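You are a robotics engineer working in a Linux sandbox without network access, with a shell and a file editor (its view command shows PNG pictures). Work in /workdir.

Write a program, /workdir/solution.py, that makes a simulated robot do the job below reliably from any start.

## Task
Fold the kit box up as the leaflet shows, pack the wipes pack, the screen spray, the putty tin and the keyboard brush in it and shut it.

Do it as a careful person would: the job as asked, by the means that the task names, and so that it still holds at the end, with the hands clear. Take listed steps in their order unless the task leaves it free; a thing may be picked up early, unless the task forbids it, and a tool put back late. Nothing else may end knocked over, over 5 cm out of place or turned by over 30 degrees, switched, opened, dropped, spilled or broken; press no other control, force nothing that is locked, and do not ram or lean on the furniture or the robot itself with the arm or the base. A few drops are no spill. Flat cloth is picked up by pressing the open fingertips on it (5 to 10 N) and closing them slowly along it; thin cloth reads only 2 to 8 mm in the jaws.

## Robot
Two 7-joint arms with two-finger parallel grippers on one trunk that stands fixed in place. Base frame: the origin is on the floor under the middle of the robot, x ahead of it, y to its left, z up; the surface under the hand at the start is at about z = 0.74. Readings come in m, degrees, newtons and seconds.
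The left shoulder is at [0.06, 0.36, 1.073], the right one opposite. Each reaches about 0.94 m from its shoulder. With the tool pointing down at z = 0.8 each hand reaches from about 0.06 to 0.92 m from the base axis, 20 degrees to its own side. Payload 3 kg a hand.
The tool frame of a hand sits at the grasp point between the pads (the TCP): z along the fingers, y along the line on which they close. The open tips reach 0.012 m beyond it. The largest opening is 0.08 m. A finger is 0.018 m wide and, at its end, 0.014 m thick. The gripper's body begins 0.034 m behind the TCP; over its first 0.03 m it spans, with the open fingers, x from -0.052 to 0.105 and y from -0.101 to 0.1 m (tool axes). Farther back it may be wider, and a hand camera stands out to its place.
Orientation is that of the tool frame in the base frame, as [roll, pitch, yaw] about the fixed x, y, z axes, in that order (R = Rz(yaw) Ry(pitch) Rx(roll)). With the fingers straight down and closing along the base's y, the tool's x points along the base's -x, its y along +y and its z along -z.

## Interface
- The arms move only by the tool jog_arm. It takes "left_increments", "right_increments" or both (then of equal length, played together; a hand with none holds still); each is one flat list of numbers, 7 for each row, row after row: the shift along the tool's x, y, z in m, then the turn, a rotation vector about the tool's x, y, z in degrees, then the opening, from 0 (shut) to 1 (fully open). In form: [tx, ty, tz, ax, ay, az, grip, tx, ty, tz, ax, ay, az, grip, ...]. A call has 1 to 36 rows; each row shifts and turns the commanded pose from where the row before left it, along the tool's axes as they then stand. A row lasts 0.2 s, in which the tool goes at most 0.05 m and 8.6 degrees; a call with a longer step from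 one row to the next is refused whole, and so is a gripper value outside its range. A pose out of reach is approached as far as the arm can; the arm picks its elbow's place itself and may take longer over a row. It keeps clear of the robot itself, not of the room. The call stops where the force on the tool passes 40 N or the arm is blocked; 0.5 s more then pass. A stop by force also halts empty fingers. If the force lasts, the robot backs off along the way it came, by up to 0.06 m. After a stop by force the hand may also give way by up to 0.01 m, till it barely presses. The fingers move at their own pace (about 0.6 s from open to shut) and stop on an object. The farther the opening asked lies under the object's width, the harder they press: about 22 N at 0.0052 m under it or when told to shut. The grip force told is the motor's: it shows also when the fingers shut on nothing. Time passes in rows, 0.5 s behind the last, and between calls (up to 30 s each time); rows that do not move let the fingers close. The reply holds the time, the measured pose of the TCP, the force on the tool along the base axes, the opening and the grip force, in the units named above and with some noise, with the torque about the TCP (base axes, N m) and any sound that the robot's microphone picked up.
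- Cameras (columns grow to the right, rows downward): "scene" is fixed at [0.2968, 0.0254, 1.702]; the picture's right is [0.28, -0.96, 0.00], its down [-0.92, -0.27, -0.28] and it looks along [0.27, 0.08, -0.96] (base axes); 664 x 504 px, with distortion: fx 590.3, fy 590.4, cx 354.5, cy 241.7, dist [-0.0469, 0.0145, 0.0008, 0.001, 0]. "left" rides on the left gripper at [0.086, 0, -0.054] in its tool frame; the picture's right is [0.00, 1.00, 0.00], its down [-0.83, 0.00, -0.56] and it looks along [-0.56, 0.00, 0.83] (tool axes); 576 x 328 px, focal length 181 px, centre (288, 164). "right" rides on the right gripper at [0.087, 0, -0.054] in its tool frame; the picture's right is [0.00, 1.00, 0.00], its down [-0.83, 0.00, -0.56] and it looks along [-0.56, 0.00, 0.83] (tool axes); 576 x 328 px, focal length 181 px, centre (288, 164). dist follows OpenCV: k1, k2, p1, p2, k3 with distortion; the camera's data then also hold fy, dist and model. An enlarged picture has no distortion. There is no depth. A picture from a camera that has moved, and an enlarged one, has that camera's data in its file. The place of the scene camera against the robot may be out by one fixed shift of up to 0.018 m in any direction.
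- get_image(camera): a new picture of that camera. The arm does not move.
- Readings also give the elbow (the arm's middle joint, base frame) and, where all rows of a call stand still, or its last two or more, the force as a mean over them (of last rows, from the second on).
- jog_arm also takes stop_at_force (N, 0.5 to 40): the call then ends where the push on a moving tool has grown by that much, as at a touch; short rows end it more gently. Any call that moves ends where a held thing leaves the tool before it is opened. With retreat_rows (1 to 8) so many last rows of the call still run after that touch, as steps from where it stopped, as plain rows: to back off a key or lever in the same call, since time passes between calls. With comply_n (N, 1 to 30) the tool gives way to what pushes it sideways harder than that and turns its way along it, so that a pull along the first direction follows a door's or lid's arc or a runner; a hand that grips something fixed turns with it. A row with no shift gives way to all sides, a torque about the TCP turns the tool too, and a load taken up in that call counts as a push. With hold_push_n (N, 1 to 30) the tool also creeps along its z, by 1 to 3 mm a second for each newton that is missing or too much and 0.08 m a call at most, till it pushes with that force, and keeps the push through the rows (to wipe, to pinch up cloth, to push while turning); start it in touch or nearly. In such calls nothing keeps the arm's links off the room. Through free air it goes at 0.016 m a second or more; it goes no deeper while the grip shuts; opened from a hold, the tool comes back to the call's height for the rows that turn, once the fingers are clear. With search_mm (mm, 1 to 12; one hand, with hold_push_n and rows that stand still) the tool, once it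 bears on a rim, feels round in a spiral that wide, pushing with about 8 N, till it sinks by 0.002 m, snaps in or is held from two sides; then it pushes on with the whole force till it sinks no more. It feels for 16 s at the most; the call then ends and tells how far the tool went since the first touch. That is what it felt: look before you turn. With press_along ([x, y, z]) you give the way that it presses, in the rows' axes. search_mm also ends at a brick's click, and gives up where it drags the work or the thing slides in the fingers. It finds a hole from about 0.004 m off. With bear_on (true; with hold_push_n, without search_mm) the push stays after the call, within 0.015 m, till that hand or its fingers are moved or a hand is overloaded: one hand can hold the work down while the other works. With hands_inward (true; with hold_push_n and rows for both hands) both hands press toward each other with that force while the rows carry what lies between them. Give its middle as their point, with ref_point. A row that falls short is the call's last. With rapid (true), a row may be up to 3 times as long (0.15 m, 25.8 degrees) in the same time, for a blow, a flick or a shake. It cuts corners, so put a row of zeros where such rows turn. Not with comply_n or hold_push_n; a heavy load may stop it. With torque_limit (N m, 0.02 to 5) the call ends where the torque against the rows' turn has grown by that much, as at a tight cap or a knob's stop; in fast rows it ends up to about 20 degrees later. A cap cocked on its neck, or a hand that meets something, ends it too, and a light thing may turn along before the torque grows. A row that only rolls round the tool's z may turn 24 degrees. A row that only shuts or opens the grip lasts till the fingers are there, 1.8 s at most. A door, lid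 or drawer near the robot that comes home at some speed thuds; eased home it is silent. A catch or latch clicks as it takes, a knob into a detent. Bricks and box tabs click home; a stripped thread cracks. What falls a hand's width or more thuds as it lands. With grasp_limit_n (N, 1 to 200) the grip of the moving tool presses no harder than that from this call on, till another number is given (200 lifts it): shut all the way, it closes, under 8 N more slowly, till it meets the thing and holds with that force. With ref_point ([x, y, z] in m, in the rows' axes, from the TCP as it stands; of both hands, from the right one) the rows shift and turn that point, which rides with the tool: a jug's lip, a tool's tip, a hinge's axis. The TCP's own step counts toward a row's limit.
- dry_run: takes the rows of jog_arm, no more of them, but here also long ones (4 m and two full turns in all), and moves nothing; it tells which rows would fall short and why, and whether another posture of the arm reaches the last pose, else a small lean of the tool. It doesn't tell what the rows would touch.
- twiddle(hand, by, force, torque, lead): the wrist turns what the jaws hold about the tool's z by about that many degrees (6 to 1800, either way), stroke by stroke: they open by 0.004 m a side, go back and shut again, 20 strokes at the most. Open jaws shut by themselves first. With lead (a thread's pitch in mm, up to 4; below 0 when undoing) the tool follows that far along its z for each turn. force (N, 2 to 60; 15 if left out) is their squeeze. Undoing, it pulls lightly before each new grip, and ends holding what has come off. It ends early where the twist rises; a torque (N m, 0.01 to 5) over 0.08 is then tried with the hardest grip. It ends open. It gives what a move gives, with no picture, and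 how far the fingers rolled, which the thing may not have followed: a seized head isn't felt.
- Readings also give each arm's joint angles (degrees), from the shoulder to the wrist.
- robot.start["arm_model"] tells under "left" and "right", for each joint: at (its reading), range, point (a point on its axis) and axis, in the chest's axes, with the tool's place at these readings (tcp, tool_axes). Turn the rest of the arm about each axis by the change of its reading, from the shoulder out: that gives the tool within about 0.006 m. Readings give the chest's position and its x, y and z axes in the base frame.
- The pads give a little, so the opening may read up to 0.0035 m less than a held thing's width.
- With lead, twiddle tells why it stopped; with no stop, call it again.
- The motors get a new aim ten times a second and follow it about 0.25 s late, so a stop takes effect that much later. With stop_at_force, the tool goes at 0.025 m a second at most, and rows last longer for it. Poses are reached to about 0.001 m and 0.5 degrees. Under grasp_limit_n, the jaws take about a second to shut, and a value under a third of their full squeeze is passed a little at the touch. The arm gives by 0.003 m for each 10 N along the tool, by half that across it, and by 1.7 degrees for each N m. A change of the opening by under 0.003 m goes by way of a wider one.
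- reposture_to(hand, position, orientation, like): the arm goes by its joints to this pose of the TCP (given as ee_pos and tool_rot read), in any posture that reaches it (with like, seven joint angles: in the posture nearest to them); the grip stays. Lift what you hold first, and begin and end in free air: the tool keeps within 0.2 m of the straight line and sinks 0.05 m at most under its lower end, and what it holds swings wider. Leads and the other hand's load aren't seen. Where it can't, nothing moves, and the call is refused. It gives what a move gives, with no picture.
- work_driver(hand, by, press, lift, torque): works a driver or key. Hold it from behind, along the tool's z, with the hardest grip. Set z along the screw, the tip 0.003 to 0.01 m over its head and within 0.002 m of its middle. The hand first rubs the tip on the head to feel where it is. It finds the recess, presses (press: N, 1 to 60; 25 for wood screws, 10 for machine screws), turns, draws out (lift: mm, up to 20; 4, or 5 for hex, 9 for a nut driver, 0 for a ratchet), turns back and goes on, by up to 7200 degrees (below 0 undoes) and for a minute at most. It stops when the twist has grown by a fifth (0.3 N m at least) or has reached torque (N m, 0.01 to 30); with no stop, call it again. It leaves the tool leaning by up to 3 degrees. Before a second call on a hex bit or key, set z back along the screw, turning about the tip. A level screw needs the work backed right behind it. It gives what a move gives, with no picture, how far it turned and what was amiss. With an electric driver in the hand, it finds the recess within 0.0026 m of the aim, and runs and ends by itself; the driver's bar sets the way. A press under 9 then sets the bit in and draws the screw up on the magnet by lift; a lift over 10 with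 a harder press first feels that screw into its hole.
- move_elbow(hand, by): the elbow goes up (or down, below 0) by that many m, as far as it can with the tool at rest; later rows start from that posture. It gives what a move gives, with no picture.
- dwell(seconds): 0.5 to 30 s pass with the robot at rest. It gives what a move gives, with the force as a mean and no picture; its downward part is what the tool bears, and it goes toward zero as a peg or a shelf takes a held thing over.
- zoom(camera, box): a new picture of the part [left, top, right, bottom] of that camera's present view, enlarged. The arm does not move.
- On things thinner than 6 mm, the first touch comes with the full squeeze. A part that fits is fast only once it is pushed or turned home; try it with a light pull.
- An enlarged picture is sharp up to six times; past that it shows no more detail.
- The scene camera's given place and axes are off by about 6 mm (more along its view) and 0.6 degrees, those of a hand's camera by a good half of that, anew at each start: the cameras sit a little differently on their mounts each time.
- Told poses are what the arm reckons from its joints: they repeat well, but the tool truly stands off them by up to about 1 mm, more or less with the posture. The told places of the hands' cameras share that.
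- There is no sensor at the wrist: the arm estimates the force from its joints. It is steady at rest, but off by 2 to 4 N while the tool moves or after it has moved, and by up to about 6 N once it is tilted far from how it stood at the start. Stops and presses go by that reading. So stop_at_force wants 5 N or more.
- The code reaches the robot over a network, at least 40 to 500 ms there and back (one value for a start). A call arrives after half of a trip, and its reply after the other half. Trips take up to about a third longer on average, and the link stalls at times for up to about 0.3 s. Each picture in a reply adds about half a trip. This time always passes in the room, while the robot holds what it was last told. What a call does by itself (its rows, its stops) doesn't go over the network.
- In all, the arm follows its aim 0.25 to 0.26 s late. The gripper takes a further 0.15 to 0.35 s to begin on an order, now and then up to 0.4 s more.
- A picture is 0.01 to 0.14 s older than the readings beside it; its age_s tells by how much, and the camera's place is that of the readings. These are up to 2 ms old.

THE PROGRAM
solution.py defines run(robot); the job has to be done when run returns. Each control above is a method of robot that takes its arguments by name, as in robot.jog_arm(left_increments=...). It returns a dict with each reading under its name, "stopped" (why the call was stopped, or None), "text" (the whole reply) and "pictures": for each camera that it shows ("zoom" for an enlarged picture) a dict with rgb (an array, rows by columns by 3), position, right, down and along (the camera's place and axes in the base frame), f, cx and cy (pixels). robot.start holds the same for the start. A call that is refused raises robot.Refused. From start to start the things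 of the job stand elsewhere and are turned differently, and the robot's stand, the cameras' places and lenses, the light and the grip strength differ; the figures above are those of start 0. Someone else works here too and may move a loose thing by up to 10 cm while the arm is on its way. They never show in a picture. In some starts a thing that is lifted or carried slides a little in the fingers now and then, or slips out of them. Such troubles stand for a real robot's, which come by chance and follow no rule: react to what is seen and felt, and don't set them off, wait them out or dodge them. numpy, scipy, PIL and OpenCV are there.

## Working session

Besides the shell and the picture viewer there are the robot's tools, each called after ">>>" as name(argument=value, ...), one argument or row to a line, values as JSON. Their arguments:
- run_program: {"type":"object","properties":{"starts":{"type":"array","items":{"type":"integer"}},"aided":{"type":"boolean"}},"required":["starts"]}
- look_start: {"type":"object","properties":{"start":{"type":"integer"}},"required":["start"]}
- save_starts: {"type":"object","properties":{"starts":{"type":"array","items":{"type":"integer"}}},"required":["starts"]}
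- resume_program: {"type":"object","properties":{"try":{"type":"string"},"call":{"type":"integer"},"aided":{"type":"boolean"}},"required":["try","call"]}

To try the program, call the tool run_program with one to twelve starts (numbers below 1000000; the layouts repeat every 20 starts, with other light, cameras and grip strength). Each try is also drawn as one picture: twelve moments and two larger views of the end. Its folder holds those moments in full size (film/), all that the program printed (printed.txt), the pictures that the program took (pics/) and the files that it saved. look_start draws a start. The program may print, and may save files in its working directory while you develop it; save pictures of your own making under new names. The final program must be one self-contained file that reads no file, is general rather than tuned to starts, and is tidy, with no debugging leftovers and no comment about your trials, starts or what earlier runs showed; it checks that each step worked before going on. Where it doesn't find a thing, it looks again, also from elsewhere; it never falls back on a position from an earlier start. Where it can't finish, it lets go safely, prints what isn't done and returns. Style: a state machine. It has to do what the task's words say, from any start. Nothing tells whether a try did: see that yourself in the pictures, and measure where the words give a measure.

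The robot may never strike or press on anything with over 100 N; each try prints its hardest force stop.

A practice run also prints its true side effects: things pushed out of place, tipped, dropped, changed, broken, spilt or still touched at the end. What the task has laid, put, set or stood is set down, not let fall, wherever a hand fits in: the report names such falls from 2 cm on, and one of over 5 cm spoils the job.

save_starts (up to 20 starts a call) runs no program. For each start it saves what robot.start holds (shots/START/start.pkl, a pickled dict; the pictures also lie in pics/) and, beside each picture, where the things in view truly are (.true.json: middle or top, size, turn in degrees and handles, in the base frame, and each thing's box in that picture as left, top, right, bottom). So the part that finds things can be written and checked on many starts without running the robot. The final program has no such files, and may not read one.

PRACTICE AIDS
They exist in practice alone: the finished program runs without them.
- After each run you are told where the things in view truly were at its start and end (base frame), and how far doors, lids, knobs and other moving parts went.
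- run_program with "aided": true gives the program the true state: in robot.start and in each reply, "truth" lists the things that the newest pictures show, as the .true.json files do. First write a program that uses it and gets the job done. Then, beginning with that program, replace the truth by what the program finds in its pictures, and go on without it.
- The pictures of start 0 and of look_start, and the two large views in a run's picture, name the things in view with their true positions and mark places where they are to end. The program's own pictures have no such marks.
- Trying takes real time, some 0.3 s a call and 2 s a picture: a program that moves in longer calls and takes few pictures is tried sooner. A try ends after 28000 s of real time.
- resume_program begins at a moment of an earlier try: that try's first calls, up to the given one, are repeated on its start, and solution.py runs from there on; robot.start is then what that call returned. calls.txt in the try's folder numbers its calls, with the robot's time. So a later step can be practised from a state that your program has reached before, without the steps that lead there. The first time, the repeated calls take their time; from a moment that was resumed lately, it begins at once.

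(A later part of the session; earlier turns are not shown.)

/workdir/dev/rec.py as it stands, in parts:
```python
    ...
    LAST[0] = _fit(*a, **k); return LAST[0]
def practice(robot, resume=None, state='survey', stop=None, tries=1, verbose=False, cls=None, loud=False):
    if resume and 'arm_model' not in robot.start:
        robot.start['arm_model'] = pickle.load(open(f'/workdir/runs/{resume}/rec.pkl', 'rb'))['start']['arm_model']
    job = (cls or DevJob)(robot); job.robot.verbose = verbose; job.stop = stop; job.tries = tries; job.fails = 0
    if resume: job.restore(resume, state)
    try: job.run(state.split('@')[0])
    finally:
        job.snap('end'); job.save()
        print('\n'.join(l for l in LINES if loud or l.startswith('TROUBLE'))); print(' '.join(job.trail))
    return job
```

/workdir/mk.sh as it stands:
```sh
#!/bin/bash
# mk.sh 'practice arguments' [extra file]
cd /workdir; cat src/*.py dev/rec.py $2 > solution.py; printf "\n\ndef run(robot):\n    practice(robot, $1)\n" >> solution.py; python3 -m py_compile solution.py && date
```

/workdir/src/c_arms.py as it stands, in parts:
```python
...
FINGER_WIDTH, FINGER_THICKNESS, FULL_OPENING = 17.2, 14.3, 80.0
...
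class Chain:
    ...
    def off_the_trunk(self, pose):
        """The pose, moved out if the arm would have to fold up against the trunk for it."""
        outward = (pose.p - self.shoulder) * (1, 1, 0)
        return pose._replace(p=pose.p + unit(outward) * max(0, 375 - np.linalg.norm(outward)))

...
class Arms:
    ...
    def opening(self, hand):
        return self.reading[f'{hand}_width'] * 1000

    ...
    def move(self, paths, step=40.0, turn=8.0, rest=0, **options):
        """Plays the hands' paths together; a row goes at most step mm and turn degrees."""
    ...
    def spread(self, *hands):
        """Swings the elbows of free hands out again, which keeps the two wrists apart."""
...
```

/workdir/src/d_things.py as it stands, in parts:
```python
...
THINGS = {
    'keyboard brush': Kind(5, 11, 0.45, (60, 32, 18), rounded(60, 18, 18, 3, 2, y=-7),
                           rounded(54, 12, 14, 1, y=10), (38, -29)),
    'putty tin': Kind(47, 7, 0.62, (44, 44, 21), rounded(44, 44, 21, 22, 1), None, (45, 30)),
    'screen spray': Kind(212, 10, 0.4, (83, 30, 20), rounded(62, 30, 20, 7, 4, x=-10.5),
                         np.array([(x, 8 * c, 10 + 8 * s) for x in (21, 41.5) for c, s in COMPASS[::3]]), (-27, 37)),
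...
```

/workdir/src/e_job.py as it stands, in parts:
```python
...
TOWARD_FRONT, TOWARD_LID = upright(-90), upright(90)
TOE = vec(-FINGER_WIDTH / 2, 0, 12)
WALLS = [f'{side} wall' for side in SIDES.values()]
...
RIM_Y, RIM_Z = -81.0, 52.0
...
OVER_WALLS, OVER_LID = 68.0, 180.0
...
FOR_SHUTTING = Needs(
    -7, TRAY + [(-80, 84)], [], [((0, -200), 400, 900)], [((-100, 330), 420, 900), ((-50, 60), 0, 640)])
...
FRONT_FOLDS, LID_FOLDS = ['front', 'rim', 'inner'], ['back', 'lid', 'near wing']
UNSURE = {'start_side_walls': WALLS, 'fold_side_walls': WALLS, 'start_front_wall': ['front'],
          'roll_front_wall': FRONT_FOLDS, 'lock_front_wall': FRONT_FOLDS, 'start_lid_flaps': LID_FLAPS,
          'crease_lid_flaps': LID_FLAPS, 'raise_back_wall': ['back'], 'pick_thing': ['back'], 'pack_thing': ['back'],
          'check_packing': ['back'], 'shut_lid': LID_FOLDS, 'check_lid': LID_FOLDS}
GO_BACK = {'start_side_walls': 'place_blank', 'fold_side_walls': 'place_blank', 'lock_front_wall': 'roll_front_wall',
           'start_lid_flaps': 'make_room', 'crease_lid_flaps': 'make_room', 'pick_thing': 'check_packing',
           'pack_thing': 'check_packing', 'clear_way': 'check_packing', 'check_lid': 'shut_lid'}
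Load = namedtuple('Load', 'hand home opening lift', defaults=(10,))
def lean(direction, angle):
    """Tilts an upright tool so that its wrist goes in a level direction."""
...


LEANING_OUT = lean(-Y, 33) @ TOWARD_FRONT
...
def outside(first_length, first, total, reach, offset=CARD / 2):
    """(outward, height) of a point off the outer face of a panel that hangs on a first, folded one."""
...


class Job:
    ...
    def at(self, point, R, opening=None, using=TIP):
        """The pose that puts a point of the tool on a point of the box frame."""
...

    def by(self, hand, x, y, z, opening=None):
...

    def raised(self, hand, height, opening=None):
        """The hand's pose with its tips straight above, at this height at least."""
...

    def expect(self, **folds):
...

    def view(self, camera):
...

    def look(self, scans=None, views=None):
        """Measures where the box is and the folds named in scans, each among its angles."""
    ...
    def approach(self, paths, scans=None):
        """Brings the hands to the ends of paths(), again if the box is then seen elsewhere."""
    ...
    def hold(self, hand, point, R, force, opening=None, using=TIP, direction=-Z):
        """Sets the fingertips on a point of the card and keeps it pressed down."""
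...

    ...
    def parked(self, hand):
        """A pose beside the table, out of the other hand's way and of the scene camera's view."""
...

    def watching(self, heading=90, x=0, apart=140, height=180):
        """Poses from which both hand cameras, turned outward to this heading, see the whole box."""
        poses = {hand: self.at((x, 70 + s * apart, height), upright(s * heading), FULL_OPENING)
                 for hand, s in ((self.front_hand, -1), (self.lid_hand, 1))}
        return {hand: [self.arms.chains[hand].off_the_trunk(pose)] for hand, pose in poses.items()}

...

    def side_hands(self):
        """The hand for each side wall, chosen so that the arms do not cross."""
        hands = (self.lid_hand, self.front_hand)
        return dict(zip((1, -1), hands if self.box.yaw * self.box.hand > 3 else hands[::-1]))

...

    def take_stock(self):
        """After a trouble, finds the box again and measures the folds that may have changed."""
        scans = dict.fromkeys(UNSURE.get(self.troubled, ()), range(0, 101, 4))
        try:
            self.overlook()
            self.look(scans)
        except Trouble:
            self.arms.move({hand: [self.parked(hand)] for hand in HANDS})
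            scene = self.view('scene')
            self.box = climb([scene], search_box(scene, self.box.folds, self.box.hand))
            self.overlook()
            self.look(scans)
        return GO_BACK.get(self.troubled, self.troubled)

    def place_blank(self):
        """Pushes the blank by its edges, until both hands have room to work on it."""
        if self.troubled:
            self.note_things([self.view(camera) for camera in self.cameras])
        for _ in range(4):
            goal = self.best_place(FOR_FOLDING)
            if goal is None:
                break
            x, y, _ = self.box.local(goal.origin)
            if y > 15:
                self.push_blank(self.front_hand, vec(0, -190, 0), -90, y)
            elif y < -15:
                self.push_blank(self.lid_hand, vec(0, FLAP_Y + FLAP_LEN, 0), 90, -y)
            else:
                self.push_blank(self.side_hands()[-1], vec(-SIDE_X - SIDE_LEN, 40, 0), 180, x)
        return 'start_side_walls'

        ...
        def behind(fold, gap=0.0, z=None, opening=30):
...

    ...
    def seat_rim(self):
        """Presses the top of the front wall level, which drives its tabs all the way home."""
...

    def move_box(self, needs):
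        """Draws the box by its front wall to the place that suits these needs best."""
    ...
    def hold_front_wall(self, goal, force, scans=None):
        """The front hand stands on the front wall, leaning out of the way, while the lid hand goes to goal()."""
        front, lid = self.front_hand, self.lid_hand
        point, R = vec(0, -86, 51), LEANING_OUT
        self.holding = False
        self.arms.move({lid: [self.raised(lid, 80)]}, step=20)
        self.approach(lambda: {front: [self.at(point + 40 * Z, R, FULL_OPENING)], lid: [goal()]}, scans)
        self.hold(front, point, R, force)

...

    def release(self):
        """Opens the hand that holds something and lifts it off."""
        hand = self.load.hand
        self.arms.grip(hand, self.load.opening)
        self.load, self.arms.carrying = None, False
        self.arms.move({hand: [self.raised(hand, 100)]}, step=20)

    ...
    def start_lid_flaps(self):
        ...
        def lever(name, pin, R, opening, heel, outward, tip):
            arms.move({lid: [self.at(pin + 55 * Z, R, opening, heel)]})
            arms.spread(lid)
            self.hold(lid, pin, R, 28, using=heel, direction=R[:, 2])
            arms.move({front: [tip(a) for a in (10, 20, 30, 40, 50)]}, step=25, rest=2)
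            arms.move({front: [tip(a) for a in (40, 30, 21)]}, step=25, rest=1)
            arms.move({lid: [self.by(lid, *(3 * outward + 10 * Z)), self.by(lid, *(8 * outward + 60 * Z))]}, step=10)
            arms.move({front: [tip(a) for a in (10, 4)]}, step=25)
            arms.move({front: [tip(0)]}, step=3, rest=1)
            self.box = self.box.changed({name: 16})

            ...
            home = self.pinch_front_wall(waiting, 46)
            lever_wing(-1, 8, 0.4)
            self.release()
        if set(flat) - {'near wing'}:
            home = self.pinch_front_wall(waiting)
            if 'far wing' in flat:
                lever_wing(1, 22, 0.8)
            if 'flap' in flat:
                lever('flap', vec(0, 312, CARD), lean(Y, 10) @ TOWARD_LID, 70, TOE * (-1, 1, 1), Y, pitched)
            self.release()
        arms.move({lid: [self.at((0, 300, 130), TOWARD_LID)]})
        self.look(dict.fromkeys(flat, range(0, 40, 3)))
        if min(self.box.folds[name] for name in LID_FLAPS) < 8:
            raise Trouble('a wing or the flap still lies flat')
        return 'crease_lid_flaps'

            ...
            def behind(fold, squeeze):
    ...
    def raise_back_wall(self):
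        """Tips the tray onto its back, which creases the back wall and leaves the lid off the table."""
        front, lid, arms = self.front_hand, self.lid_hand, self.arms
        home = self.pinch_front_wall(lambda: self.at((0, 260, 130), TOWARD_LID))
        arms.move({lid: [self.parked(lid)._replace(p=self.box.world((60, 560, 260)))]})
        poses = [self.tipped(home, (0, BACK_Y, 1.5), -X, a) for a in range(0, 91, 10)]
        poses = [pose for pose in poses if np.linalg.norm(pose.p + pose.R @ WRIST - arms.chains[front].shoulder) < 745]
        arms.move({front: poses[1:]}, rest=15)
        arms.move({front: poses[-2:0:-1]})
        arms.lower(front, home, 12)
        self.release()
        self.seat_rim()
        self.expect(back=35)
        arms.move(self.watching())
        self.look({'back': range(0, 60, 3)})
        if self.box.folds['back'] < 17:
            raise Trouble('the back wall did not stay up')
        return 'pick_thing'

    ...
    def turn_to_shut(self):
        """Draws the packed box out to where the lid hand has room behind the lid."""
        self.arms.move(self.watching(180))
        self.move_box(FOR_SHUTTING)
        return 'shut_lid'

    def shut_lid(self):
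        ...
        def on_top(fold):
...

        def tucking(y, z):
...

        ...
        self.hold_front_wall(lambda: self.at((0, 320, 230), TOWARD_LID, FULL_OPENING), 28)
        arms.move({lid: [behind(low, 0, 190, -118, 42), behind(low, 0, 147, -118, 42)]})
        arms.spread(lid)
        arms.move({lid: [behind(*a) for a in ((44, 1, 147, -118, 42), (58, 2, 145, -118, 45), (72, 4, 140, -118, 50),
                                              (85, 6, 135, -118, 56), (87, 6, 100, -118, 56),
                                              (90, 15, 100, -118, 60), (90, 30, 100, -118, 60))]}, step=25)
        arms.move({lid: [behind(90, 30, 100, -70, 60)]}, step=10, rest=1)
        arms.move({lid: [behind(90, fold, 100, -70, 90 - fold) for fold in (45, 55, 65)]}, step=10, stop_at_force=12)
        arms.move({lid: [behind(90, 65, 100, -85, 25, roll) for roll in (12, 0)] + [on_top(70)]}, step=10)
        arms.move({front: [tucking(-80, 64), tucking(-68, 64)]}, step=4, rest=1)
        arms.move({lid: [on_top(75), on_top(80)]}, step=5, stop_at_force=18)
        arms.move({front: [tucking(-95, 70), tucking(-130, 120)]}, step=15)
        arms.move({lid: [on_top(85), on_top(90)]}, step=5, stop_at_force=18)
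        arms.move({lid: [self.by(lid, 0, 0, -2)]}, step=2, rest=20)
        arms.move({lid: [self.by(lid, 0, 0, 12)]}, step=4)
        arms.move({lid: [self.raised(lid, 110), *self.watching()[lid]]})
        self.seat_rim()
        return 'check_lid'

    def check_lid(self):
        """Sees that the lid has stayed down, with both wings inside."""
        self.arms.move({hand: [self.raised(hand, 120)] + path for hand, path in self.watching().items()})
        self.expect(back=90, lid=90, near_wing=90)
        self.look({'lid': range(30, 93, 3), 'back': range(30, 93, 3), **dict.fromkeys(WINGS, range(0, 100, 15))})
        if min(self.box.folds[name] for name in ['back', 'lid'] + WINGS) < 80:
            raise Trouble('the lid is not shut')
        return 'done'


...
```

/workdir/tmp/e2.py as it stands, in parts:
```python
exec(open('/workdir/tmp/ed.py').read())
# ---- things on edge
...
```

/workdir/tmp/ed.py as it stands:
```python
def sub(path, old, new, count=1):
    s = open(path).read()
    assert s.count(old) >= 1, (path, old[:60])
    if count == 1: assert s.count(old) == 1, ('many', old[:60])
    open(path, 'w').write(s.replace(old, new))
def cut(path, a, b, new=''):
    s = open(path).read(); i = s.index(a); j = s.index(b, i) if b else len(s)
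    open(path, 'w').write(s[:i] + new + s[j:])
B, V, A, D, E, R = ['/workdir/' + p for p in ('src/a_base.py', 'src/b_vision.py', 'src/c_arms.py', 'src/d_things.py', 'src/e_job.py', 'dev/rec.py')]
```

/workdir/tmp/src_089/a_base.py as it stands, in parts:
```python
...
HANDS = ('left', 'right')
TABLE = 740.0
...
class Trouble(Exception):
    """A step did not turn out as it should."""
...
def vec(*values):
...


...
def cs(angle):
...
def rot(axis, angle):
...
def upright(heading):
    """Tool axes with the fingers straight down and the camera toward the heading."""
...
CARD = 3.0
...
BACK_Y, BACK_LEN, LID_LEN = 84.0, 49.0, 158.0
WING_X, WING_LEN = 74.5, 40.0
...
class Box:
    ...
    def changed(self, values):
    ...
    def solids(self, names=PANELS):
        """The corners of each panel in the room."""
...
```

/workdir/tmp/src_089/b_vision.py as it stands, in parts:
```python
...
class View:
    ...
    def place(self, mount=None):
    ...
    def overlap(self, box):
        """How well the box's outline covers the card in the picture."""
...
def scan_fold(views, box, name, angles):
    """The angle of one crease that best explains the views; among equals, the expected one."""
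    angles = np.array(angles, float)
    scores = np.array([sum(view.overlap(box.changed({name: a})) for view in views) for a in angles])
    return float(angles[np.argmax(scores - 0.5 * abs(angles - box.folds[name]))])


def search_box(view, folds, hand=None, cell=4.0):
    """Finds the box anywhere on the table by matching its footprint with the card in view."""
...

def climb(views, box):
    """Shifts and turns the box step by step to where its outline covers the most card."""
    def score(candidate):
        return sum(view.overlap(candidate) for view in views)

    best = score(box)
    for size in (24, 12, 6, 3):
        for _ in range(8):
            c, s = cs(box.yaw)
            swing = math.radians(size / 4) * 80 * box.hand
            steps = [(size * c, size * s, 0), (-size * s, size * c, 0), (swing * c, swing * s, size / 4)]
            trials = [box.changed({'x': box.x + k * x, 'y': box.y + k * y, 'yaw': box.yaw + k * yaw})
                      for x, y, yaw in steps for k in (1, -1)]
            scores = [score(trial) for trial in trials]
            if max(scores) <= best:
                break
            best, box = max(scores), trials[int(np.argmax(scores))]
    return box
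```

View /workdir/tmp/a.png

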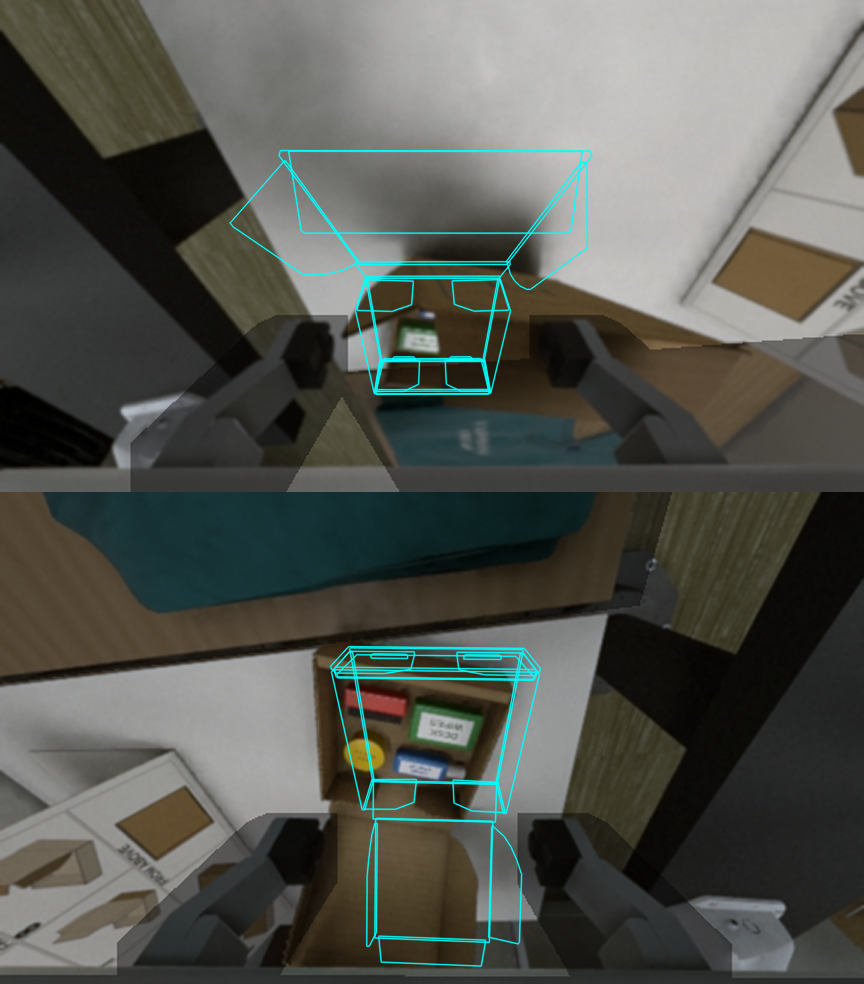

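```bash
cd /workdir && grep -n "OVER_LID" src/e_job.py && cat > tmp/e3.py <<'E'
exec(open('/workdir/tmp/ed.py').read())
sub(E, "TOE = vec(-FINGER_WIDTH / 2, 0, 12)", "TOE, HEEL = vec(-FINGER_WIDTH / 2, 0, 12), vec(FINGER_WIDTH / 2, 0, 12)")
sub(E, "70, TOE * (-1, 1, 1), Y, pitched)", "70, HEEL, Y, pitched)")
sub(E, """        point, R = vec(0, -86, 51), LEANING_OUT
""", """        point, R = vec(0, RIM_Y, RIM_Z), LEANING_OUT
""")
sub(E, """{front: [self.at(point + 40 * Z, R, FULL_OPENING)], lid: [goal()]}, scans)
        self.hold(front, point, R, force)""", """{front: [self.at(point + 35 * Z, R, FULL_OPENING, HEEL)], lid: [goal()]}, scans)
        self.hold(front, point, R, force, using=HEEL)""")
sub(E, """        arms.move({lid: [behind(90, 65, 100, -85, 25, roll) for roll in (12, 0)] + [on_top(70)]}, step=10)
        arms.move({front: [tucking(-80, 64), tucking(-68, 64)]}, step=4, rest=1)
""", """        arms.move({lid: [behind(90, 65, 100, -85, 25, roll) for roll in (12, 0)]}, step=10)
        arms.move({front: [tucking(-68, 64)]}, step=4, rest=1)
        arms.move({lid: [on_top(70)]}, step=5)
""")
E
python3 tmp/e3.py; cat > tmp/x1.py <<'E'
class X1(DevJob):
    def hold_front_wall(s, goal, force, scans=None): return super().hold_front_wall(goal, 18, scans)
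E
./mk.sh "resume='091_start34', state='shut_lid', tries=1, cls=X1" tmp/x1.py
```

```text
16:OVER_WALLS, OVER_LID = 68.0, 180.0
222:        self.arms.move({hand: [self.raised(hand, OVER_LID)] + path for hand, path in self.watching().items()})
263:                arms.move({hand: [self.raised(hand, OVER_LID),
862:            arms.move({other: [self.raised(other, OVER_LID), self.parked(other)]})
864:            arms.move({hand: [self.raised(hand, OVER_LID), goal._replace(p=vec(*goal.p[:2], TABLE + OVER_LID + 12))]})
885:        paths.append([self.raised(hand, OVER_LID), self.at((*THINGS[name].slot, OVER_LID), ALONG), hover])
899:        kind, self.load = THINGS[name], self.load._replace(lift=OVER_LID)
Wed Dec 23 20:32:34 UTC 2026
```

>>> resume_program(
  try="091_start34",
  call=382,
  aided=true,
)

```text
start 34: the program ran to its end; ended at 636 s after 11 calls; force stops 1, the hardest at 40 N; side effects: kit box lid is still touched; picture: runs/092_start34/film.png
truly, at the start (base frame, m): kit box middle [0.475, 0.051, 0.741], turned 24.0 degrees; wipes pack middle [0.723, 0.116, 0.75], turned -92.0 degrees; kit box inside top [0.474, 0.052, 0.743], turned 24.0 degrees; screen spray middle [0.613, 0.313, 0.75], turned -12.0 degrees; putty tin middle [0.714, -0.045, 0.75], turned 1.0 degrees; keyboard brush middle [0.724, 0.031, 0.749], turned -1.0 degrees; kit box inner wall middle [0.542, -0.099, 0.741], turned to -0.0 degrees (shut 90.0, open 0.0); kit box wall top middle [0.531, -0.074, 0.741], turned to -0.0 degrees (shut 90.0, open 0.0); kit box front wall middle [0.519, -0.049, 0.741], turned to -0.0 degrees (shut 90.0, open 0.0); kit box right lid wing middle [0.473, 0.286, 0.741], turned to 0.0 degrees (shut 90.0, open 0.0);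 kit box left front ear middle [0.425, -0.092, 0.741], turned to -0.0 degrees (shut 90.0, open 0.0); kit box right front ear middle [0.614, -0.008, 0.741], turned to -0.0 degrees (shut 90.0, open 0.0); kit box right back ear middle [0.526, 0.192, 0.741], turned to 0.0 degrees (shut 90.0, open 0.0); folded teal t-shirt middle [0.564, -0.429, 0.769], turned -89.0 degrees; kit box lid flap middle [0.349, 0.335, 0.741], turned to 0.0 degrees (shut 90.0, open 0.0); kit box lid middle [0.389, 0.245, 0.741], turned to -0.0 degrees (shut 90.0, open 0.0)
truly, at the end (base frame, m): kit box middle [0.53, -0.152, 0.741], turned -19.0 degrees; wipes pack middle [0.49, -0.16, 0.753], turned -19.0 degrees; kit box inside top [0.53, -0.151, 0.743], turned -19.0 degrees; screen spray middle [0.514, -0.105, 0.753], turned 69.0 degrees; putty tin middle [0.58, -0.136, 0.753], turned -32.0 degrees; keyboard brush middle [0.554, -0.192, 0.752], turned -19.0 degrees; kit box wall top middle [0.504, -0.229, 0.791], turned to 87.4 degrees (shut 90.0, open 0.0); kit box left lid wing middle [0.454, -0.101, 0.849], turned to 43.0 degrees (shut 90.0, open 0.0); kit box inner wall middle [0.505, -0.226, 0.767], turned to 91.7 degrees (shut 90.0, open 0.0); kit box front wall middle [0.503, -0.232, 0.766], turned to 89.4 degrees (shut 90.0, open 0.0); kit box lid middle [0.542, -0.118, 0.854], turned to 35.9 degrees (shut 90.0, open 0.0); kit box lid flap middle [0.522, -0.176, 0.904], turned to 97.3 degrees (shut 90.0, open 0.0); kit box left side middle [0.455, -0.127, 0.766], turned to 89.1 degrees (shut 90.0, open 0.0); kit box left back ear middle [0.506, -0.06, 0.766], turned to 91.5 degrees (shut 90.0, open 0.0); kit box right side middle [0.605, -0.178, 0.766], turned to 89.2 degrees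 (shut 90.0, open 0.0); kit box right lid wing middle [0.606, -0.158, 0.846], turned to 92.3 degrees (shut 90.0, open 0.0)
truly, parts that move: kit box inner wall turns from 90 (shut) to 0 (open) degrees: -0 at the start, -0 to 111.1 on the way, 91.7 at the end; kit box wall top turns from 90 (shut) to 0 (open) degrees: -0 at the start, -0 to 97.1 on the way, 87.4 at the end; kit box front wall turns from 90 (shut) to 0 (open) degrees: -0 at the start, -0 to 90.5 on the way, 89.4 at the end; kit box right lid wing turns from 90 (shut) to 0 (open) degrees: 0 at the start, -0.1 to 172 on the way, 92.3 at the end; kit box left front ear turns from 90 (shut) to 0 (open) degrees: -0 at the start, -37.4 to 138.4 on the way, 89.6 at the end; kit box right front ear turns from 90 (shut) to 0 (open) degrees: -0 at the start, -47.2 to 138.8 on the way, 89.6 at the end; kit box right back ear turns from 90 (shut) to 0 (open) degrees: 0 at the start, -47.6 to 171.9 on the way, 85.8 at the end; kit box lid flap turns from 90 (shut) to 0 (open) degrees: 0 at the start, 0 to 172 on the way, 97.3 at the end
TROUBLE shut_lid a move ended early: stopped in row 3 (left hand): the force on the tool changed by as much as was asked; the commanded pose now lies on the row's line, as far along as the tool got
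sl382!
```

```bash
cd /workdir && python3 tmp/cl.py $(ls runs | tail -1) 386 404 | cut -c1-210
```

```text
387 jog3 F[-0.7 -80.4 69.1][-1 -0 -1]w80 D[-1.6 318.3 242 ][0 -1 1]w80 box=[-1 1 1] fbe=86 ffe=90 fla=97 fro=89 fs=89 inn=92 nbe=85 nfe=90 ns=89 rim=87 tilt=0
388 jog4 F[-0.7 -80.1 67.5][-2 -1 8]w80 D[-1.8 318.3 242.1][1 -1 0]w80 box=[-1 1 1] fbe=86 ffe=90 fla=97 fro=90 fs=89 inn=92 nbe=85 nfe=90 ns=89 rim=87 tilt=0
389 jog3 F[-0.7 -79.6 67.4][-3 -1 17]w80 D[-1.9 318.3 242.1][1 0 0]w80
390 jog8 F[-0.6 -79.6 67.4][-1 -1 16]w80 D[-82 265.9 106.3][-2 0 2]w80 box=[-1 1 1] ffe=90 fla=97 fro=90 fs=89 inn=92 lid=-1 nfe=90 nlw=42 ns=89 rim=87 tilt=0
391 jog16 F[-0.5 -79.6 67.4][-2 0 16]w80 D[-85.4 36.8 130 ][-2 6 2]w80 box=[-1 1 2] ffe=90 fla=97 fro=90 inn=92 lid=30 nbe=90 nfe=90 nlw=42 ns=89 rim=87 tilt=0
392 jog6 F[1.5 -80.3 66.3][5 -1 12]w80 D[-39 37.2 130.7][-6 6 1]w80 box=[23 11 7] ffe=90 fla=97 fro=89 inn=92 lid=37 nbe=90 nfe=90 nlw=64 ns=89 rim=87 tilt=4
393 jog7 F[1.9 -80.9 66.1][1 -1 -1]w80 D[-37.8 30 124.5][-2 3 3]w80 box=[27 -3 1] ffe=90 fla=97 fro=89 inn=92 lid=36 nbe=92 nfe=90 nlw=43 ns=89 rim=87 tilt=0
```

```bash
cd /workdir && cat > tmp/x1.py <<'E'
class X1(DevJob):
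    def shut_lid(self):
        front, lid, arms = self.front_hand, self.lid_hand, self.arms
        def behind(back, fold, reach, x, tilt, roll=21.7):
            y, z = outside(BACK_LEN, back, back + fold, reach, 1.5 - FULL_OPENING * cs(roll)[1])
            R = rot((0, *cs(back + fold)), roll) @ lean(Y, tilt) @ TOWARD_LID
            return self.at((x, BACK_Y + y, z), R, FULL_OPENING, TOE - FULL_OPENING / 2 * Y)
        low = self.box.folds['back'] - 5
        self.hold_front_wall(lambda: self.at((0, 320, 230), TOWARD_LID, FULL_OPENING), 30)
        arms.move({lid: [behind(low, 0, 190, -118, 42), behind(low, 0, 147, -118, 42)]})
        arms.spread(lid)
        arms.move({lid: [behind(*a) for a in ((44, 1, 147, -118, 42), (58, 2, 145, -118, 45), (72, 4, 140, -118, 50),
                                              (85, 6, 135, -118, 56), (87, 6, 100, -118, 56),
                                              (90, 15, 100, -118, 60), (90, 30, 100, -118, 60))]}, step=25)
        for x in range(-110, -69, 5):
            arms.move({lid: [behind(90, 30, 100, x, 60)]}, step=3, rest=1)
        for f in (0, 1, 2, 3, 4, 5, 6, 7):
            arms.move({front: [self.by(front, 0, 0, 1)]}, step=3, rest=2)
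        return 'done'
E
./mk.sh "resume='091_start34', state='shut_lid', tries=1, cls=X1" tmp/x1.py
```

```text
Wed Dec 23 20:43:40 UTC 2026
```

>>> resume_program(
  try="091_start34",
  call=382,
  aided=true,
)

```text
start 34: the program ran to its end; ended at 655 s after 27 calls; force stops 0; side effects: kit box roll is still touched; kit box left dust is still touched; picture: runs/093_start34/film.png
truly, at the start (base frame, m): kit box middle [0.475, 0.051, 0.741], turned 24.0 degrees; wipes pack middle [0.723, 0.116, 0.75], turned -92.0 degrees; kit box inside top [0.474, 0.052, 0.743], turned 24.0 degrees; screen spray middle [0.613, 0.313, 0.75], turned -12.0 degrees; putty tin middle [0.714, -0.045, 0.75], turned 1.0 degrees; keyboard brush middle [0.724, 0.031, 0.749], turned -1.0 degrees; kit box inner wall middle [0.542, -0.099, 0.741], turned to -0.0 degrees (shut 90.0, open 0.0); kit box wall top middle [0.531, -0.074, 0.741], turned to -0.0 degrees (shut 90.0, open 0.0); kit box front wall middle [0.519, -0.049, 0.741], turned to -0.0 degrees (shut 90.0, open 0.0); kit box right lid wing middle [0.473, 0.286, 0.741], turned to 0.0 degrees (shut 90.0, open 0.0); kit box left front ear middle [0.425, -0.092, 0.741], turned to -0.0 degrees (shut 90.0, open 0.0); kit box right front ear middle [0.614, -0.008, 0.741], turned to -0.0 degrees (shut 90.0, open 0.0); kit box right back ear middle [0.526, 0.192, 0.741], turned to 0.0 degrees (shut 90.0, open 0.0); folded teal t-shirt middle [0.564, -0.429, 0.769], turned -89.0 degrees; kit box lid flap middle [0.349, 0.335, 0.741], turned to 0.0 degrees (shut 90.0, open 0.0); kit box lid middle [0.389, 0.245, 0.741], turned to -0.0 degrees (shut 90.0, open 0.0)
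truly, at the end (base frame, m): kit box middle [0.512, -0.144, 0.742], turned -11.0 degrees; wipes pack middle [0.474, -0.161, 0.753], turned -11.0 degrees; kit box inside top [0.512, -0.142, 0.743], turned -11.0 degrees; screen spray middle [0.49, -0.104, 0.753], turned 78.0 degrees; putty tin middle [0.561, -0.124, 0.754], turned -24.0 degrees; keyboard brush middle [0.542, -0.181, 0.752], turned -11.0 degrees; kit box wall top middle [0.496, -0.223, 0.791], turned to 88.8 degrees (shut 90.0, open 0.0); kit box left lid wing middle [0.439, -0.106, 0.85], turned to 78.5 degrees (shut 90.0, open 0.0); kit box front wall middle [0.496, -0.227, 0.766], turned to 89.4 degrees (shut 90.0, open 0.0); kit box inner wall middle [0.497, -0.22, 0.766], turned to 90.3 degrees (shut 90.0, open 0.0); kit box lid middle [0.519, -0.104, 0.858], turned to 32.0 degrees (shut 90.0, open 0.0); kit box lid flap middle [0.508, -0.161, 0.911], turned to 97.3 degrees (shut 90.0, open 0.0); kit box left side middle [0.434, -0.129, 0.766], turned to 89.2 degrees (shut 90.0, open 0.0); kit box left back ear middle [0.476, -0.055, 0.767], turned to 90.1 degrees (shut 90.0, open 0.0); kit box right side middle [0.589, -0.159, 0.766], turned to 89.2 degrees (shut 90.0, open 0.0); kit box right lid wing middle [0.588, -0.135, 0.85], turned to 92.3 degrees (shut 90.0, open 0.0)
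truly, parts that move: kit box inner wall turns from 90 (shut) to 0 (open) degrees: -0 at the start, -0 to 91.9 on the way, 90.3 at the end; kit box wall top turns from 90 (shut) to 0 (open) degrees: -0 at the start, -0 to 88.8 on the way, 88.8 at the end; kit box front wall turns from 90 (shut) to 0 (open) degrees: -0 at the start, -0 to 89.9 on the way, 89.4 at the end; kit box right lid wing turns from 90 (shut) to 0 (open) degrees: 0 at the start, 0 to 92.4 on the way, 92.3 at the end; kit box left front ear turns from 90 (shut) to 0 (open) degrees: -0 at the start, -0 to 89.6 on the way, 89.6 at the end; kit box right front ear turns from 90 (shut) to 0 (open) degrees: -0 at the start, -0 to -0 on the way, -0 at the end; kit box right back ear turns from 90 (shut) to 0 (open) degrees: 0 at the start, 0 to 85.8 on the way, 85.8 at the end; kit box lid flap turns from 90 (shut) to 0 (open) degrees: 0 at the start, 0 to 97.4 on the way, 97.3 at the end

sl382
```

```bash
cd /workdir && python3 tmp/cl.py $(ls runs | tail -1) 386 424 | sed 's/ffe=90//;s/nfe=90//;s/fla=97//;s/inn=92//;s/ns=89//;s/rim=87//;s/fs=89//' | cut -c1-210
```

```text
387 jog3 F[-0.8 -80.8 68.7][-1 0 -1]w80 D[-1.2 317.2 242.4][1 -0 0]w80 bac=34 box=[-0 1 1] fbe=86  fro=89   lid=-1 nbe=85   tilt=0
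388 jog4 F[0.1 -80.5 67.2][1 0 11]w80 D[-1.3 317.2 242.4][1 -1 0]w80 bac=33 box=[-0 1 1] fbe=86  fro=89   lid=-1 nbe=85   tilt=0
389 jog4 F[0.2 -80.2 67 ][-1 0 24]w80 D[-1.5 317.2 242.5][0 1 -0]w80 bac=33 box=[-0 1 1] fbe=86  fro=90   lid=-1 nbe=85   tilt=0
390 jog2 F[0.1 -80.5 67 ][-2 0 27]w80 D[-1.6 317.3 242.6][-0 1 1]w80 bac=33 box=[-0 1 1] fbe=86  fro=89   lid=-1 nbe=85   tilt=0
391 jog8 F[0.2 -80.3 66.9][-1 1 27]w80 D[-82.1 266.9 106.1][-0 2 2]w80 box=[-0 1 1] fbe=86  fro=90  inn=91 lid=-1 nbe=85 nlw=42  rim=88 tilt=0
392 jog16 F[0.3 -80.3 66.9][-1 -0 26]w80 D[-86.2 35.9 129.5][-1 4 1]w80 box=[-0 1 2]  flw=92 fro=90  inn=90 lid=30 nbe=90 nlw=42  rim=89 tilt=0
393 jog4 F[0.2 -80.1 66.9][-1 -0 26]w80 D[-77.7 36.4 129.8][-2 4 2]w80 box=[-0 1 1]  flw=92 fro=90  inn=90 lid=30 nbe=90 nlw=42  rim=89 tilt=0
394 jog3 F[0.3 -80.2 66.9][-1 0 25]w80 D[-72.9 36.2 129.6][-3 5 2]w80 bac=90 box=[-0 1 2]  fro=90  inn=90 lid=30 nbe=90 nlw=42  rim=89 tilt=0
395 jog3 F[0.6 -80.1 66.9][-0 -0 25]w80 D[-70.7 35.8 129.2][-7 4 2]w80 bac=90 box=[0 1 2]  fro=90  inn=90 lid=30 nbe=90 nlw=43  rim=89 tilt=0
396 jog3 F[1.2 -80.5 66.9][2 -0 26]w80 D[-67 35.3 130.2][-12 4 1]w80 bac=90 box=[2 1 3]  fro=89  inn=90 lid=30 nbe=90 nlw=45  rim=89 tilt=1
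397 jog3 F[2.1 -80.6 67 ][4 -1 26]w80 D[-63.1 35.9 130.8][-13 6 2]w80 bac=90 box=[5 1 3]  fro=89  inn=90 lid=30 nbe=90 nlw=48  rim=89 tilt=1
398 jog3 F[2.3 -81.1 66.6][4 -2 24]w80 D[-54.2 36.1 129.7][-5 3 0]w80 bac=90 box=[7 2 3]  fro=90  inn=90 lid=31 nbe=90 nlw=58  rim=89 tilt=1
399 jog3 F[2.3 -80.9 66.5][5 -1 24]w80 D[-49.5 35.7 129.9][-5 5 2]w80 bac=90 box=[7 2 2]  fro=89  inn=90 lid=31 nbe=90 nlw=65  rim=89 tilt=1
400 jog3 F[2.2 -80.6 66.5][5 -1 24]w80 D[-44.4 35.6 130.1][-5 3 2]w80 bac=90 box=[7 2 2]  fro=89  inn=90 lid=32 nbe=90 nlw=72  rim=89 tilt=0
401 jog3 F[2.2 -80.4 66.5][6 -0 24]w80 D[-40.9 35.3 129.9][-7 4 3]w80 box=[7 2 2]  flw=92 fro=89  inn=90 lid=32 nbe=90 nlw=78  rim=89 tilt=0
402 jog3 F[2.2 -80.5 66.6][7 0 21]w80 D[-40.7 35.3 129.9][-7 4 2]w80
403 jog3 F[2.1 -80.6 66.5][7 -1 21]w80 D[-40.7 35.3 129.9][-7 3 3]w80
404 jog3 F[2.1 -80.6 66.5][5 -1 18]w80 D[-40.6 35.4 129.8][-7 4 2]w80 box=[7 2 1]  flw=92 fro=89  inn=90 lid=32 nbe=90 nlw=78  rim=89 tilt=0
405 jog3 F[2.1 -80.6 66.6][5 -2 16]w80 D[-40.5 35.4 129.8][-6 3 2]w80
406 jog3 F[2.1 -80.6 66.6][5 -2 14]w80 D[-40.4 35.4 129.8][-6 4 2]w80
407 jog3 F[2.1 -80.7 66.6][6 -2 10]w80 D[-40.3 35.3 129.6][-6 4 2]w80 box=[7 2 2]  flw=92 fro=89  inn=90 lid=32 nbe=90 nlw=78  rim=89 tilt=0
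408 jog3 F[2.1 -80.7 66.8][5 -2 8]w80 D[-40.2 35.3 129.6][-6 4 2]w80
409 jog3 F[1.9 -80.8 66.8][5 -1 5]w80 D[-40.1 35.3 129.5][-6 3 2]w80 box=[8 2 2]  flw=92 fro=89  inn=90 lid=32 nbe=90 nlw=78  rim=89 tilt=0
```

```bash
cd /workdir && cat > tmp/e4.py <<'E'
exec(open('/workdir/tmp/ed.py').read())
cut(E, "    def shut_lid(self):", "    def check_lid(self):", '''    def behind_lid(self, back, fold, reach, x, tilt, depth=28.0):
        """One fingertip on the lid's outer face, the other at x beside the near wing, depth mm past the lid."""
        y, z = outside(BACK_LEN, back, back + fold, reach, -depth)
        roll = math.degrees(math.asin((depth + CARD / 2) / FULL_OPENING))
        R = rot((0, *cs(back + fold)), roll) @ lean(Y, tilt) @ TOWARD_LID
        return self.at((x, BACK_Y + y, z), R, FULL_OPENING, TOE - FULL_OPENING / 2 * Y)

    def on_lid(self, fold):
        return self.behind_lid(90, fold, 100, -85, 15, -CARD / 2)

    def tuck_wing(self):
        """One finger lifts the lid from behind and the other keeps the near wing in as it comes down."""
        lid, arms, behind = self.lid_hand, self.arms, self.behind_lid
        low, wing = min(self.box.folds['back'], 45) - 5, min(self.box.folds['near wing'], 60) - 4
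        self.hold_front_wall(lambda: self.at((0, 320, 230), TOWARD_LID, FULL_OPENING), 27)
        arms.move({lid: [behind(low, 0, 190, -118, 42), behind(low, 0, 147, -118, 42)]})
        arms.spread(lid)
        self.expect(back=45, lid=18)
        arms.move({lid: [behind(*a) for a in (
            (44, 1, 147, -118, 42), (58, 2, 145, -118, 45), (72, 4, 140, -118, 50), (85, 6, 135, -118, 56),
            (87, 6, 100, -118, 56), (90, 15, 100, -118, 60), (90, 30, 100, -118, 60, 29 * cs(wing)[1]))]}, step=25)
        try:
            arc = [(-WING_X - 29 * cs(a)[0] + extra, 29 * cs(a)[1])
                   for a, extra in zip(np.linspace(wing, 90, 5), np.linspace(-2, 4.5, 5))]
            arms.move({lid: [behind(90, 30, 100, x, 60, depth) for x, depth in arc]}, step=6, rest=1)
            arms.move({lid: [behind(90, fold, 100, -70, 90 - fold) for fold in (45, 55, 65)]}, step=10, stop_at_force=12)
        except Trouble:
            arms.move({lid: [self.by(lid, -50, 0, 0)]}, step=10)
            raise
        self.expect(back=90, lid=65, near_wing=90)
        arms.move({lid: [behind(90, 65, 100, -85, 25, depth) for depth in (15, -CARD / 2)]}, step=10)
        return 'shut_lid'

    def reach_lid(self):
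        """Brings both hands back to a lid that has stayed half shut."""
        front, lid = self.front_hand, self.lid_hand
        self.approach(lambda: {front: [self.tucking(-130, 120)], lid: [self.on_lid(30)]})
        self.arms.move({front: [self.tucking(-100, 64)], lid: [self.on_lid(fold) for fold in (45, 55, 65)]}, step=10)
        return 'shut_lid'

    def tucking(self, y, z):
        return self.at((0, y, z), LEANING_OUT, FULL_OPENING, TOE)

    def shut_lid(self):
        """Presses the lid down while the other hand steers the flap in behind the front wall."""
        front, lid, arms = self.front_hand, self.lid_hand, self.arms
        arms.move({front: [self.tucking(-68, 64)]}, step=4, rest=1)
        arms.move({lid: [self.on_lid(fold) for fold in (70, 75, 80)]}, step=5, stop_at_force=18)
        arms.move({front: [self.tucking(-95, 70), self.tucking(-130, 120)]}, step=15)
        arms.move({lid: [self.on_lid(85), self.on_lid(90)]}, step=5, stop_at_force=18)
        self.expect(lid=90)
        arms.move({lid: [self.by(lid, 0, 0, -2)]}, step=2, rest=20)
        arms.move({lid: [self.by(lid, 0, 0, 12)]}, step=4)
        arms.move({lid: [self.raised(lid, 110), *self.watching()[lid]]})
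        self.seat_rim()
        return 'check_lid'

''')
sub(E, """        self.move_box(FOR_SHUTTING)
        return 'shut_lid'""", """        self.move_box(FOR_SHUTTING)
        return 'tuck_wing'""")
sub(E, "        self.expect(back=90, lid=90, near_wing=90)\n", "")
sub(E, "'check_packing': ['back'], 'shut_lid': LID_FOLDS, 'check_lid': LID_FOLDS}", "'check_packing': ['back'], 'tuck_wing': LID_FOLDS, 'reach_lid': LID_FOLDS, 'shut_lid': LID_FOLDS,\n          'check_lid': LID_FOLDS}")
sub(E, "'clear_way': 'check_packing', 'check_lid': 'shut_lid'}", "'clear_way': 'check_packing'}\nLID_SPRUNG = {'back': 48, 'lid': 25, 'near wing': 45}")
cut(E, "    def take_stock(self):", "    def place_blank(self):", '''    def take_stock(self):
        """After a trouble, finds the box again and measures the folds that may have changed."""
        unsure = UNSURE.get(self.troubled, [])

        def find(places):
            self.overlook(260 if unsure == LID_FOLDS else OVER_LID)
            views = [self.view(hand) for hand in HANDS]
            guesses = [place.changed(folds) for place in places for folds in ({}, LID_SPRUNG)[:1 + ('lid' in unsure)]]
            self.box = max((climb(views, guess, unsure) for guess in guesses), key=lambda box: cover(views, box))
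            self.look(dict.fromkeys(unsure, range(0, 101, 4)), views)

        try:
            find([self.box])
        except Trouble:
            self.arms.move({hand: [self.parked(hand)] for hand in HANDS})
            scene = self.view('scene')
            self.box = climb([scene], search_box(scene, self.box.folds, self.box.hand), unsure)
            find([self.box])
        if unsure == LID_FOLDS:
            return 'reach_lid' if self.box.folds['back'] > 70 else 'check_packing'
        return GO_BACK.get(self.troubled, self.troubled)

''')
sub(E, "        def find(places):", "        def find():")
sub(E, """            guesses = [place.changed(folds) for place in places for folds in ({}, LID_SPRUNG)[:1 + ('lid' in unsure)]]
""", """            guesses = [self.box, self.box.changed(LID_SPRUNG)] if unsure == LID_FOLDS else [self.box]
""")
s=open(E).read().replace("find([self.box])","find()")
s=s.replace("self.overlook(260 if unsure == LID_FOLDS else OVER_LID)", "self.overlook(self.over_lid(self.box.changed(LID_SPRUNG)) if unsure == LID_FOLDS else None)")
s=s.replace("self.raised(other, OVER_LID)","self.raised(other, self.over_lid())").replace("self.raised(hand, OVER_LID)","self.raised(hand, self.over_lid())")
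s=s.replace("TABLE + OVER_LID + 12","TABLE + self.over_lid() + 12").replace("(*THINGS[name].slot, OVER_LID)","(*THINGS[name].slot, self.over_lid())").replace("lift=OVER_LID","lift=self.over_lid()")
open(E,'w').write(s)
sub(E, "OVER_WALLS, OVER_LID = 68.0, 180.0", "OVER_WALLS = 68.0")
cut(E, "    def watching(self, heading", "    def side_hands(self):", '''    def over_lid(self, box=None):
        """A height at which the fingertips pass over the whole box."""
        return max(180.0, max(corners[:, 2].max() for corners in (box or self.box).solids()) - TABLE + 25)

    def watching(self, heading=90, x=0, apart=140, height=None):
        """Poses from which both hand cameras, turned outward to this heading, see the whole box."""
        poses = {hand: self.at((x, 70 + s * apart, height or self.over_lid()), upright(s * heading), FULL_OPENING)
                 for hand, s in ((self.front_hand, -1), (self.lid_hand, 1))}
        return {hand: [self.arms.chains[hand].off_the_trunk(pose)] for hand, pose in poses.items()}

    def overlook(self, height=None):
        """Takes both hands up, over a raised lid, and to where they see the whole box."""
        height = height or self.over_lid()
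        self.arms.move({hand: [self.raised(hand, height)] + path for hand, path in self.watching(height=height).items()})
        self.arms.spread()

''')
cut(V, "def climb(views, box):", "    best = score(box)", '''def cover(views, box):
    """How well the box's outline covers the card in these views."""
    return sum(view.overlap(box) for view in views)


def climb(views, box, creases=()):
    """Shifts and turns the box, and folds these creases, step by step till it covers the most card."""
''')
sub(V, "    best = score(box)\n", "    best = cover(views, box)\n")
sub(V, "            scores = [score(trial) for trial in trials]", """            trials += [box.changed({name: max(0, box.folds[name] + k * size / 2)}) for name in creases for k in (1, -1)]
            scores = [cover(views, trial) for trial in trials]""")
sub(V, "[sum(view.overlap(box.changed({name: a})) for view in views) for a in angles]", "[cover(views, box.changed({name: a})) for a in angles]")
# a slip of the tray out of the fingers
sub(E, '''    def release(self):''', '''    def carry_tray(self, path, **options):
        """Moves the front hand, which holds the tray by its front wall."""
        self.arms.move({self.front_hand: path}, **options)
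        if self.arms.opening(self.front_hand) < 5:
            raise Trouble('the front wall slid out of the fingers')

    def release(self):''')
sub(E, "arms.move({front: [tip(a) for a in (10, 20, 30, 40, 50)]}, step=25, rest=2)", "self.carry_tray([tip(a) for a in (10, 20, 30, 40, 50)], step=25, rest=2)")
sub(E, "arms.move({front: [tip(a) for a in (40, 30, 21)]}, step=25, rest=1)", "self.carry_tray([tip(a) for a in (40, 30, 21)], step=25, rest=1)")
sub(E, "arms.move({front: [tip(a) for a in (10, 4)]}, step=25)", "self.carry_tray([tip(a) for a in (10, 4)], step=25)")
sub(E, "arms.move({front: [tip(0)]}, step=3, rest=1)", "self.carry_tray([tip(0)], step=3, rest=1)")
sub(E, "arms.move({front: poses[1:]}, rest=15)", "self.carry_tray(poses[1:], rest=15)")
sub(E, "arms.move({front: poses[-2:0:-1]})", "self.carry_tray(poses[-2:0:-1])")
E
python3 tmp/e4.py; grep -n "OVER_LID" src/e_job.py; ./mk.sh "resume='091_start34', state='shut_lid', tries=1"; sed -i "s/try: job.run(state.split('@')\[0\])/try: job.run(then or state.split('@')[0])/; s/cls=None, loud=False):/cls=None, loud=False, then=None):/" dev/rec.py; ./mk.sh "resume='091_start34', state='shut_lid', then='tuck_wing', tries=1"
```

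```text
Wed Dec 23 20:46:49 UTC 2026
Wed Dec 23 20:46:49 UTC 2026
```

>>> resume_program(
  try="091_start34",
  call=382,
  aided=true,
)

```text
start 34: the program ran to its end; ended at 664 s after 28 calls; force stops 0; side effects: none; picture: runs/094_start34/film.png
truly, at the start (base frame, m): kit box middle [0.475, 0.051, 0.741], turned 24.0 degrees; wipes pack middle [0.723, 0.116, 0.75], turned -92.0 degrees; kit box inside top [0.474, 0.052, 0.743], turned 24.0 degrees; screen spray middle [0.613, 0.313, 0.75], turned -12.0 degrees; putty tin middle [0.714, -0.045, 0.75], turned 1.0 degrees; keyboard brush middle [0.724, 0.031, 0.749], turned -1.0 degrees; kit box inner wall middle [0.542, -0.099, 0.741], turned to -0.0 degrees (shut 90.0, open 0.0); kit box wall top middle [0.531, -0.074, 0.741], turned to -0.0 degrees (shut 90.0, open 0.0); kit box front wall middle [0.519, -0.049, 0.741], turned to -0.0 degrees (shut 90.0, open 0.0); kit box right lid wing middle [0.473, 0.286, 0.741], turned to 0.0 degrees (shut 90.0, open 0.0); kit box left front ear middle [0.425, -0.092, 0.741], turned to -0.0 degrees (shut 90.0, open 0.0); kit box right front ear middle [0.614, -0.008, 0.741], turned to -0.0 degrees (shut 90.0, open 0.0); kit box right back ear middle [0.526, 0.192, 0.741], turned to 0.0 degrees (shut 90.0, open 0.0); folded teal t-shirt middle [0.564, -0.429, 0.769], turned -89.0 degrees; kit box lid flap middle [0.349, 0.335, 0.741], turned to 0.0 degrees (shut 90.0, open 0.0); kit box lid middle [0.389, 0.245, 0.741], turned to -0.0 degrees (shut 90.0, open 0.0)
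truly, at the end (base frame, m): kit box inside top [0.504, -0.146, 0.743], turned -7.0 degrees; kit box wall top middle [0.494, -0.228, 0.791], turned to 89.2 degrees (shut 90.0, open 0.0); kit box lid middle [0.505, -0.143, 0.787], turned to 92.1 degrees (shut 90.0, open 0.0); kit box inner wall middle [0.495, -0.224, 0.766], turned to 90.0 degrees (shut 90.0, open 0.0); kit box front wall middle [0.494, -0.231, 0.766], turned to 89.4 degrees (shut 90.0, open 0.0); kit box left lid wing middle [0.43, -0.135, 0.768], turned to 87.8 degrees (shut 90.0, open 0.0); kit box left side middle [0.426, -0.137, 0.766], turned to 89.5 degrees (shut 90.0, open 0.0); kit box right side middle [0.583, -0.157, 0.766], turned to 89.5 degrees (shut 90.0, open 0.0); kit box back wall middle [0.515, -0.064, 0.766], turned to 90.3 degrees (shut 90.0, open 0.0); folded teal t-shirt middle [0.564, -0.429, 0.769], turned -89.0 degrees; folded teal t-shirt middle [0.569, -0.422, 0.75], turned -91.0 degrees; box leaflet middle [0.93, 0.058, 0.873], turned -94.0 degrees
truly, parts that move: kit box inner wall turns from 90 (shut) to 0 (open) degrees: -0 at the start, -0 to 91.9 on the way, 90 at the end; kit box wall top turns from 90 (shut) to 0 (open) degrees: -0 at the start, -0 to 89.2 on the way, 89.2 at the end; kit box front wall turns from 90 (shut) to 0 (open) degrees: -0 at the start, -0 to 90.5 on the way, 89.4 at the end; kit box right lid wing turns from 90 (shut) to 0 (open) degrees: 0 at the start, 0 to 92.4 on the way, 92.3 at the end; kit box left front ear turns from 90 (shut) to 0 (open) degrees: -0 at the start, -0 to 89.6 on the way, 89.6 at the end; kit box right front ear turns from 90 (shut) to 0 (open) degrees: -0 at the start, -0 to -0 on the way, -0 at the end; kit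 box right back ear turns from 90 (shut) to 0 (open) degrees: 0 at the start, 0 to 85.8 on the way, 85.8 at the end; kit box lid flap turns from 90 (shut) to 0 (open) degrees: 0 at the start, 0 to 125.5 on the way, 97.8 at the end

tw382 sl395 cl407
```

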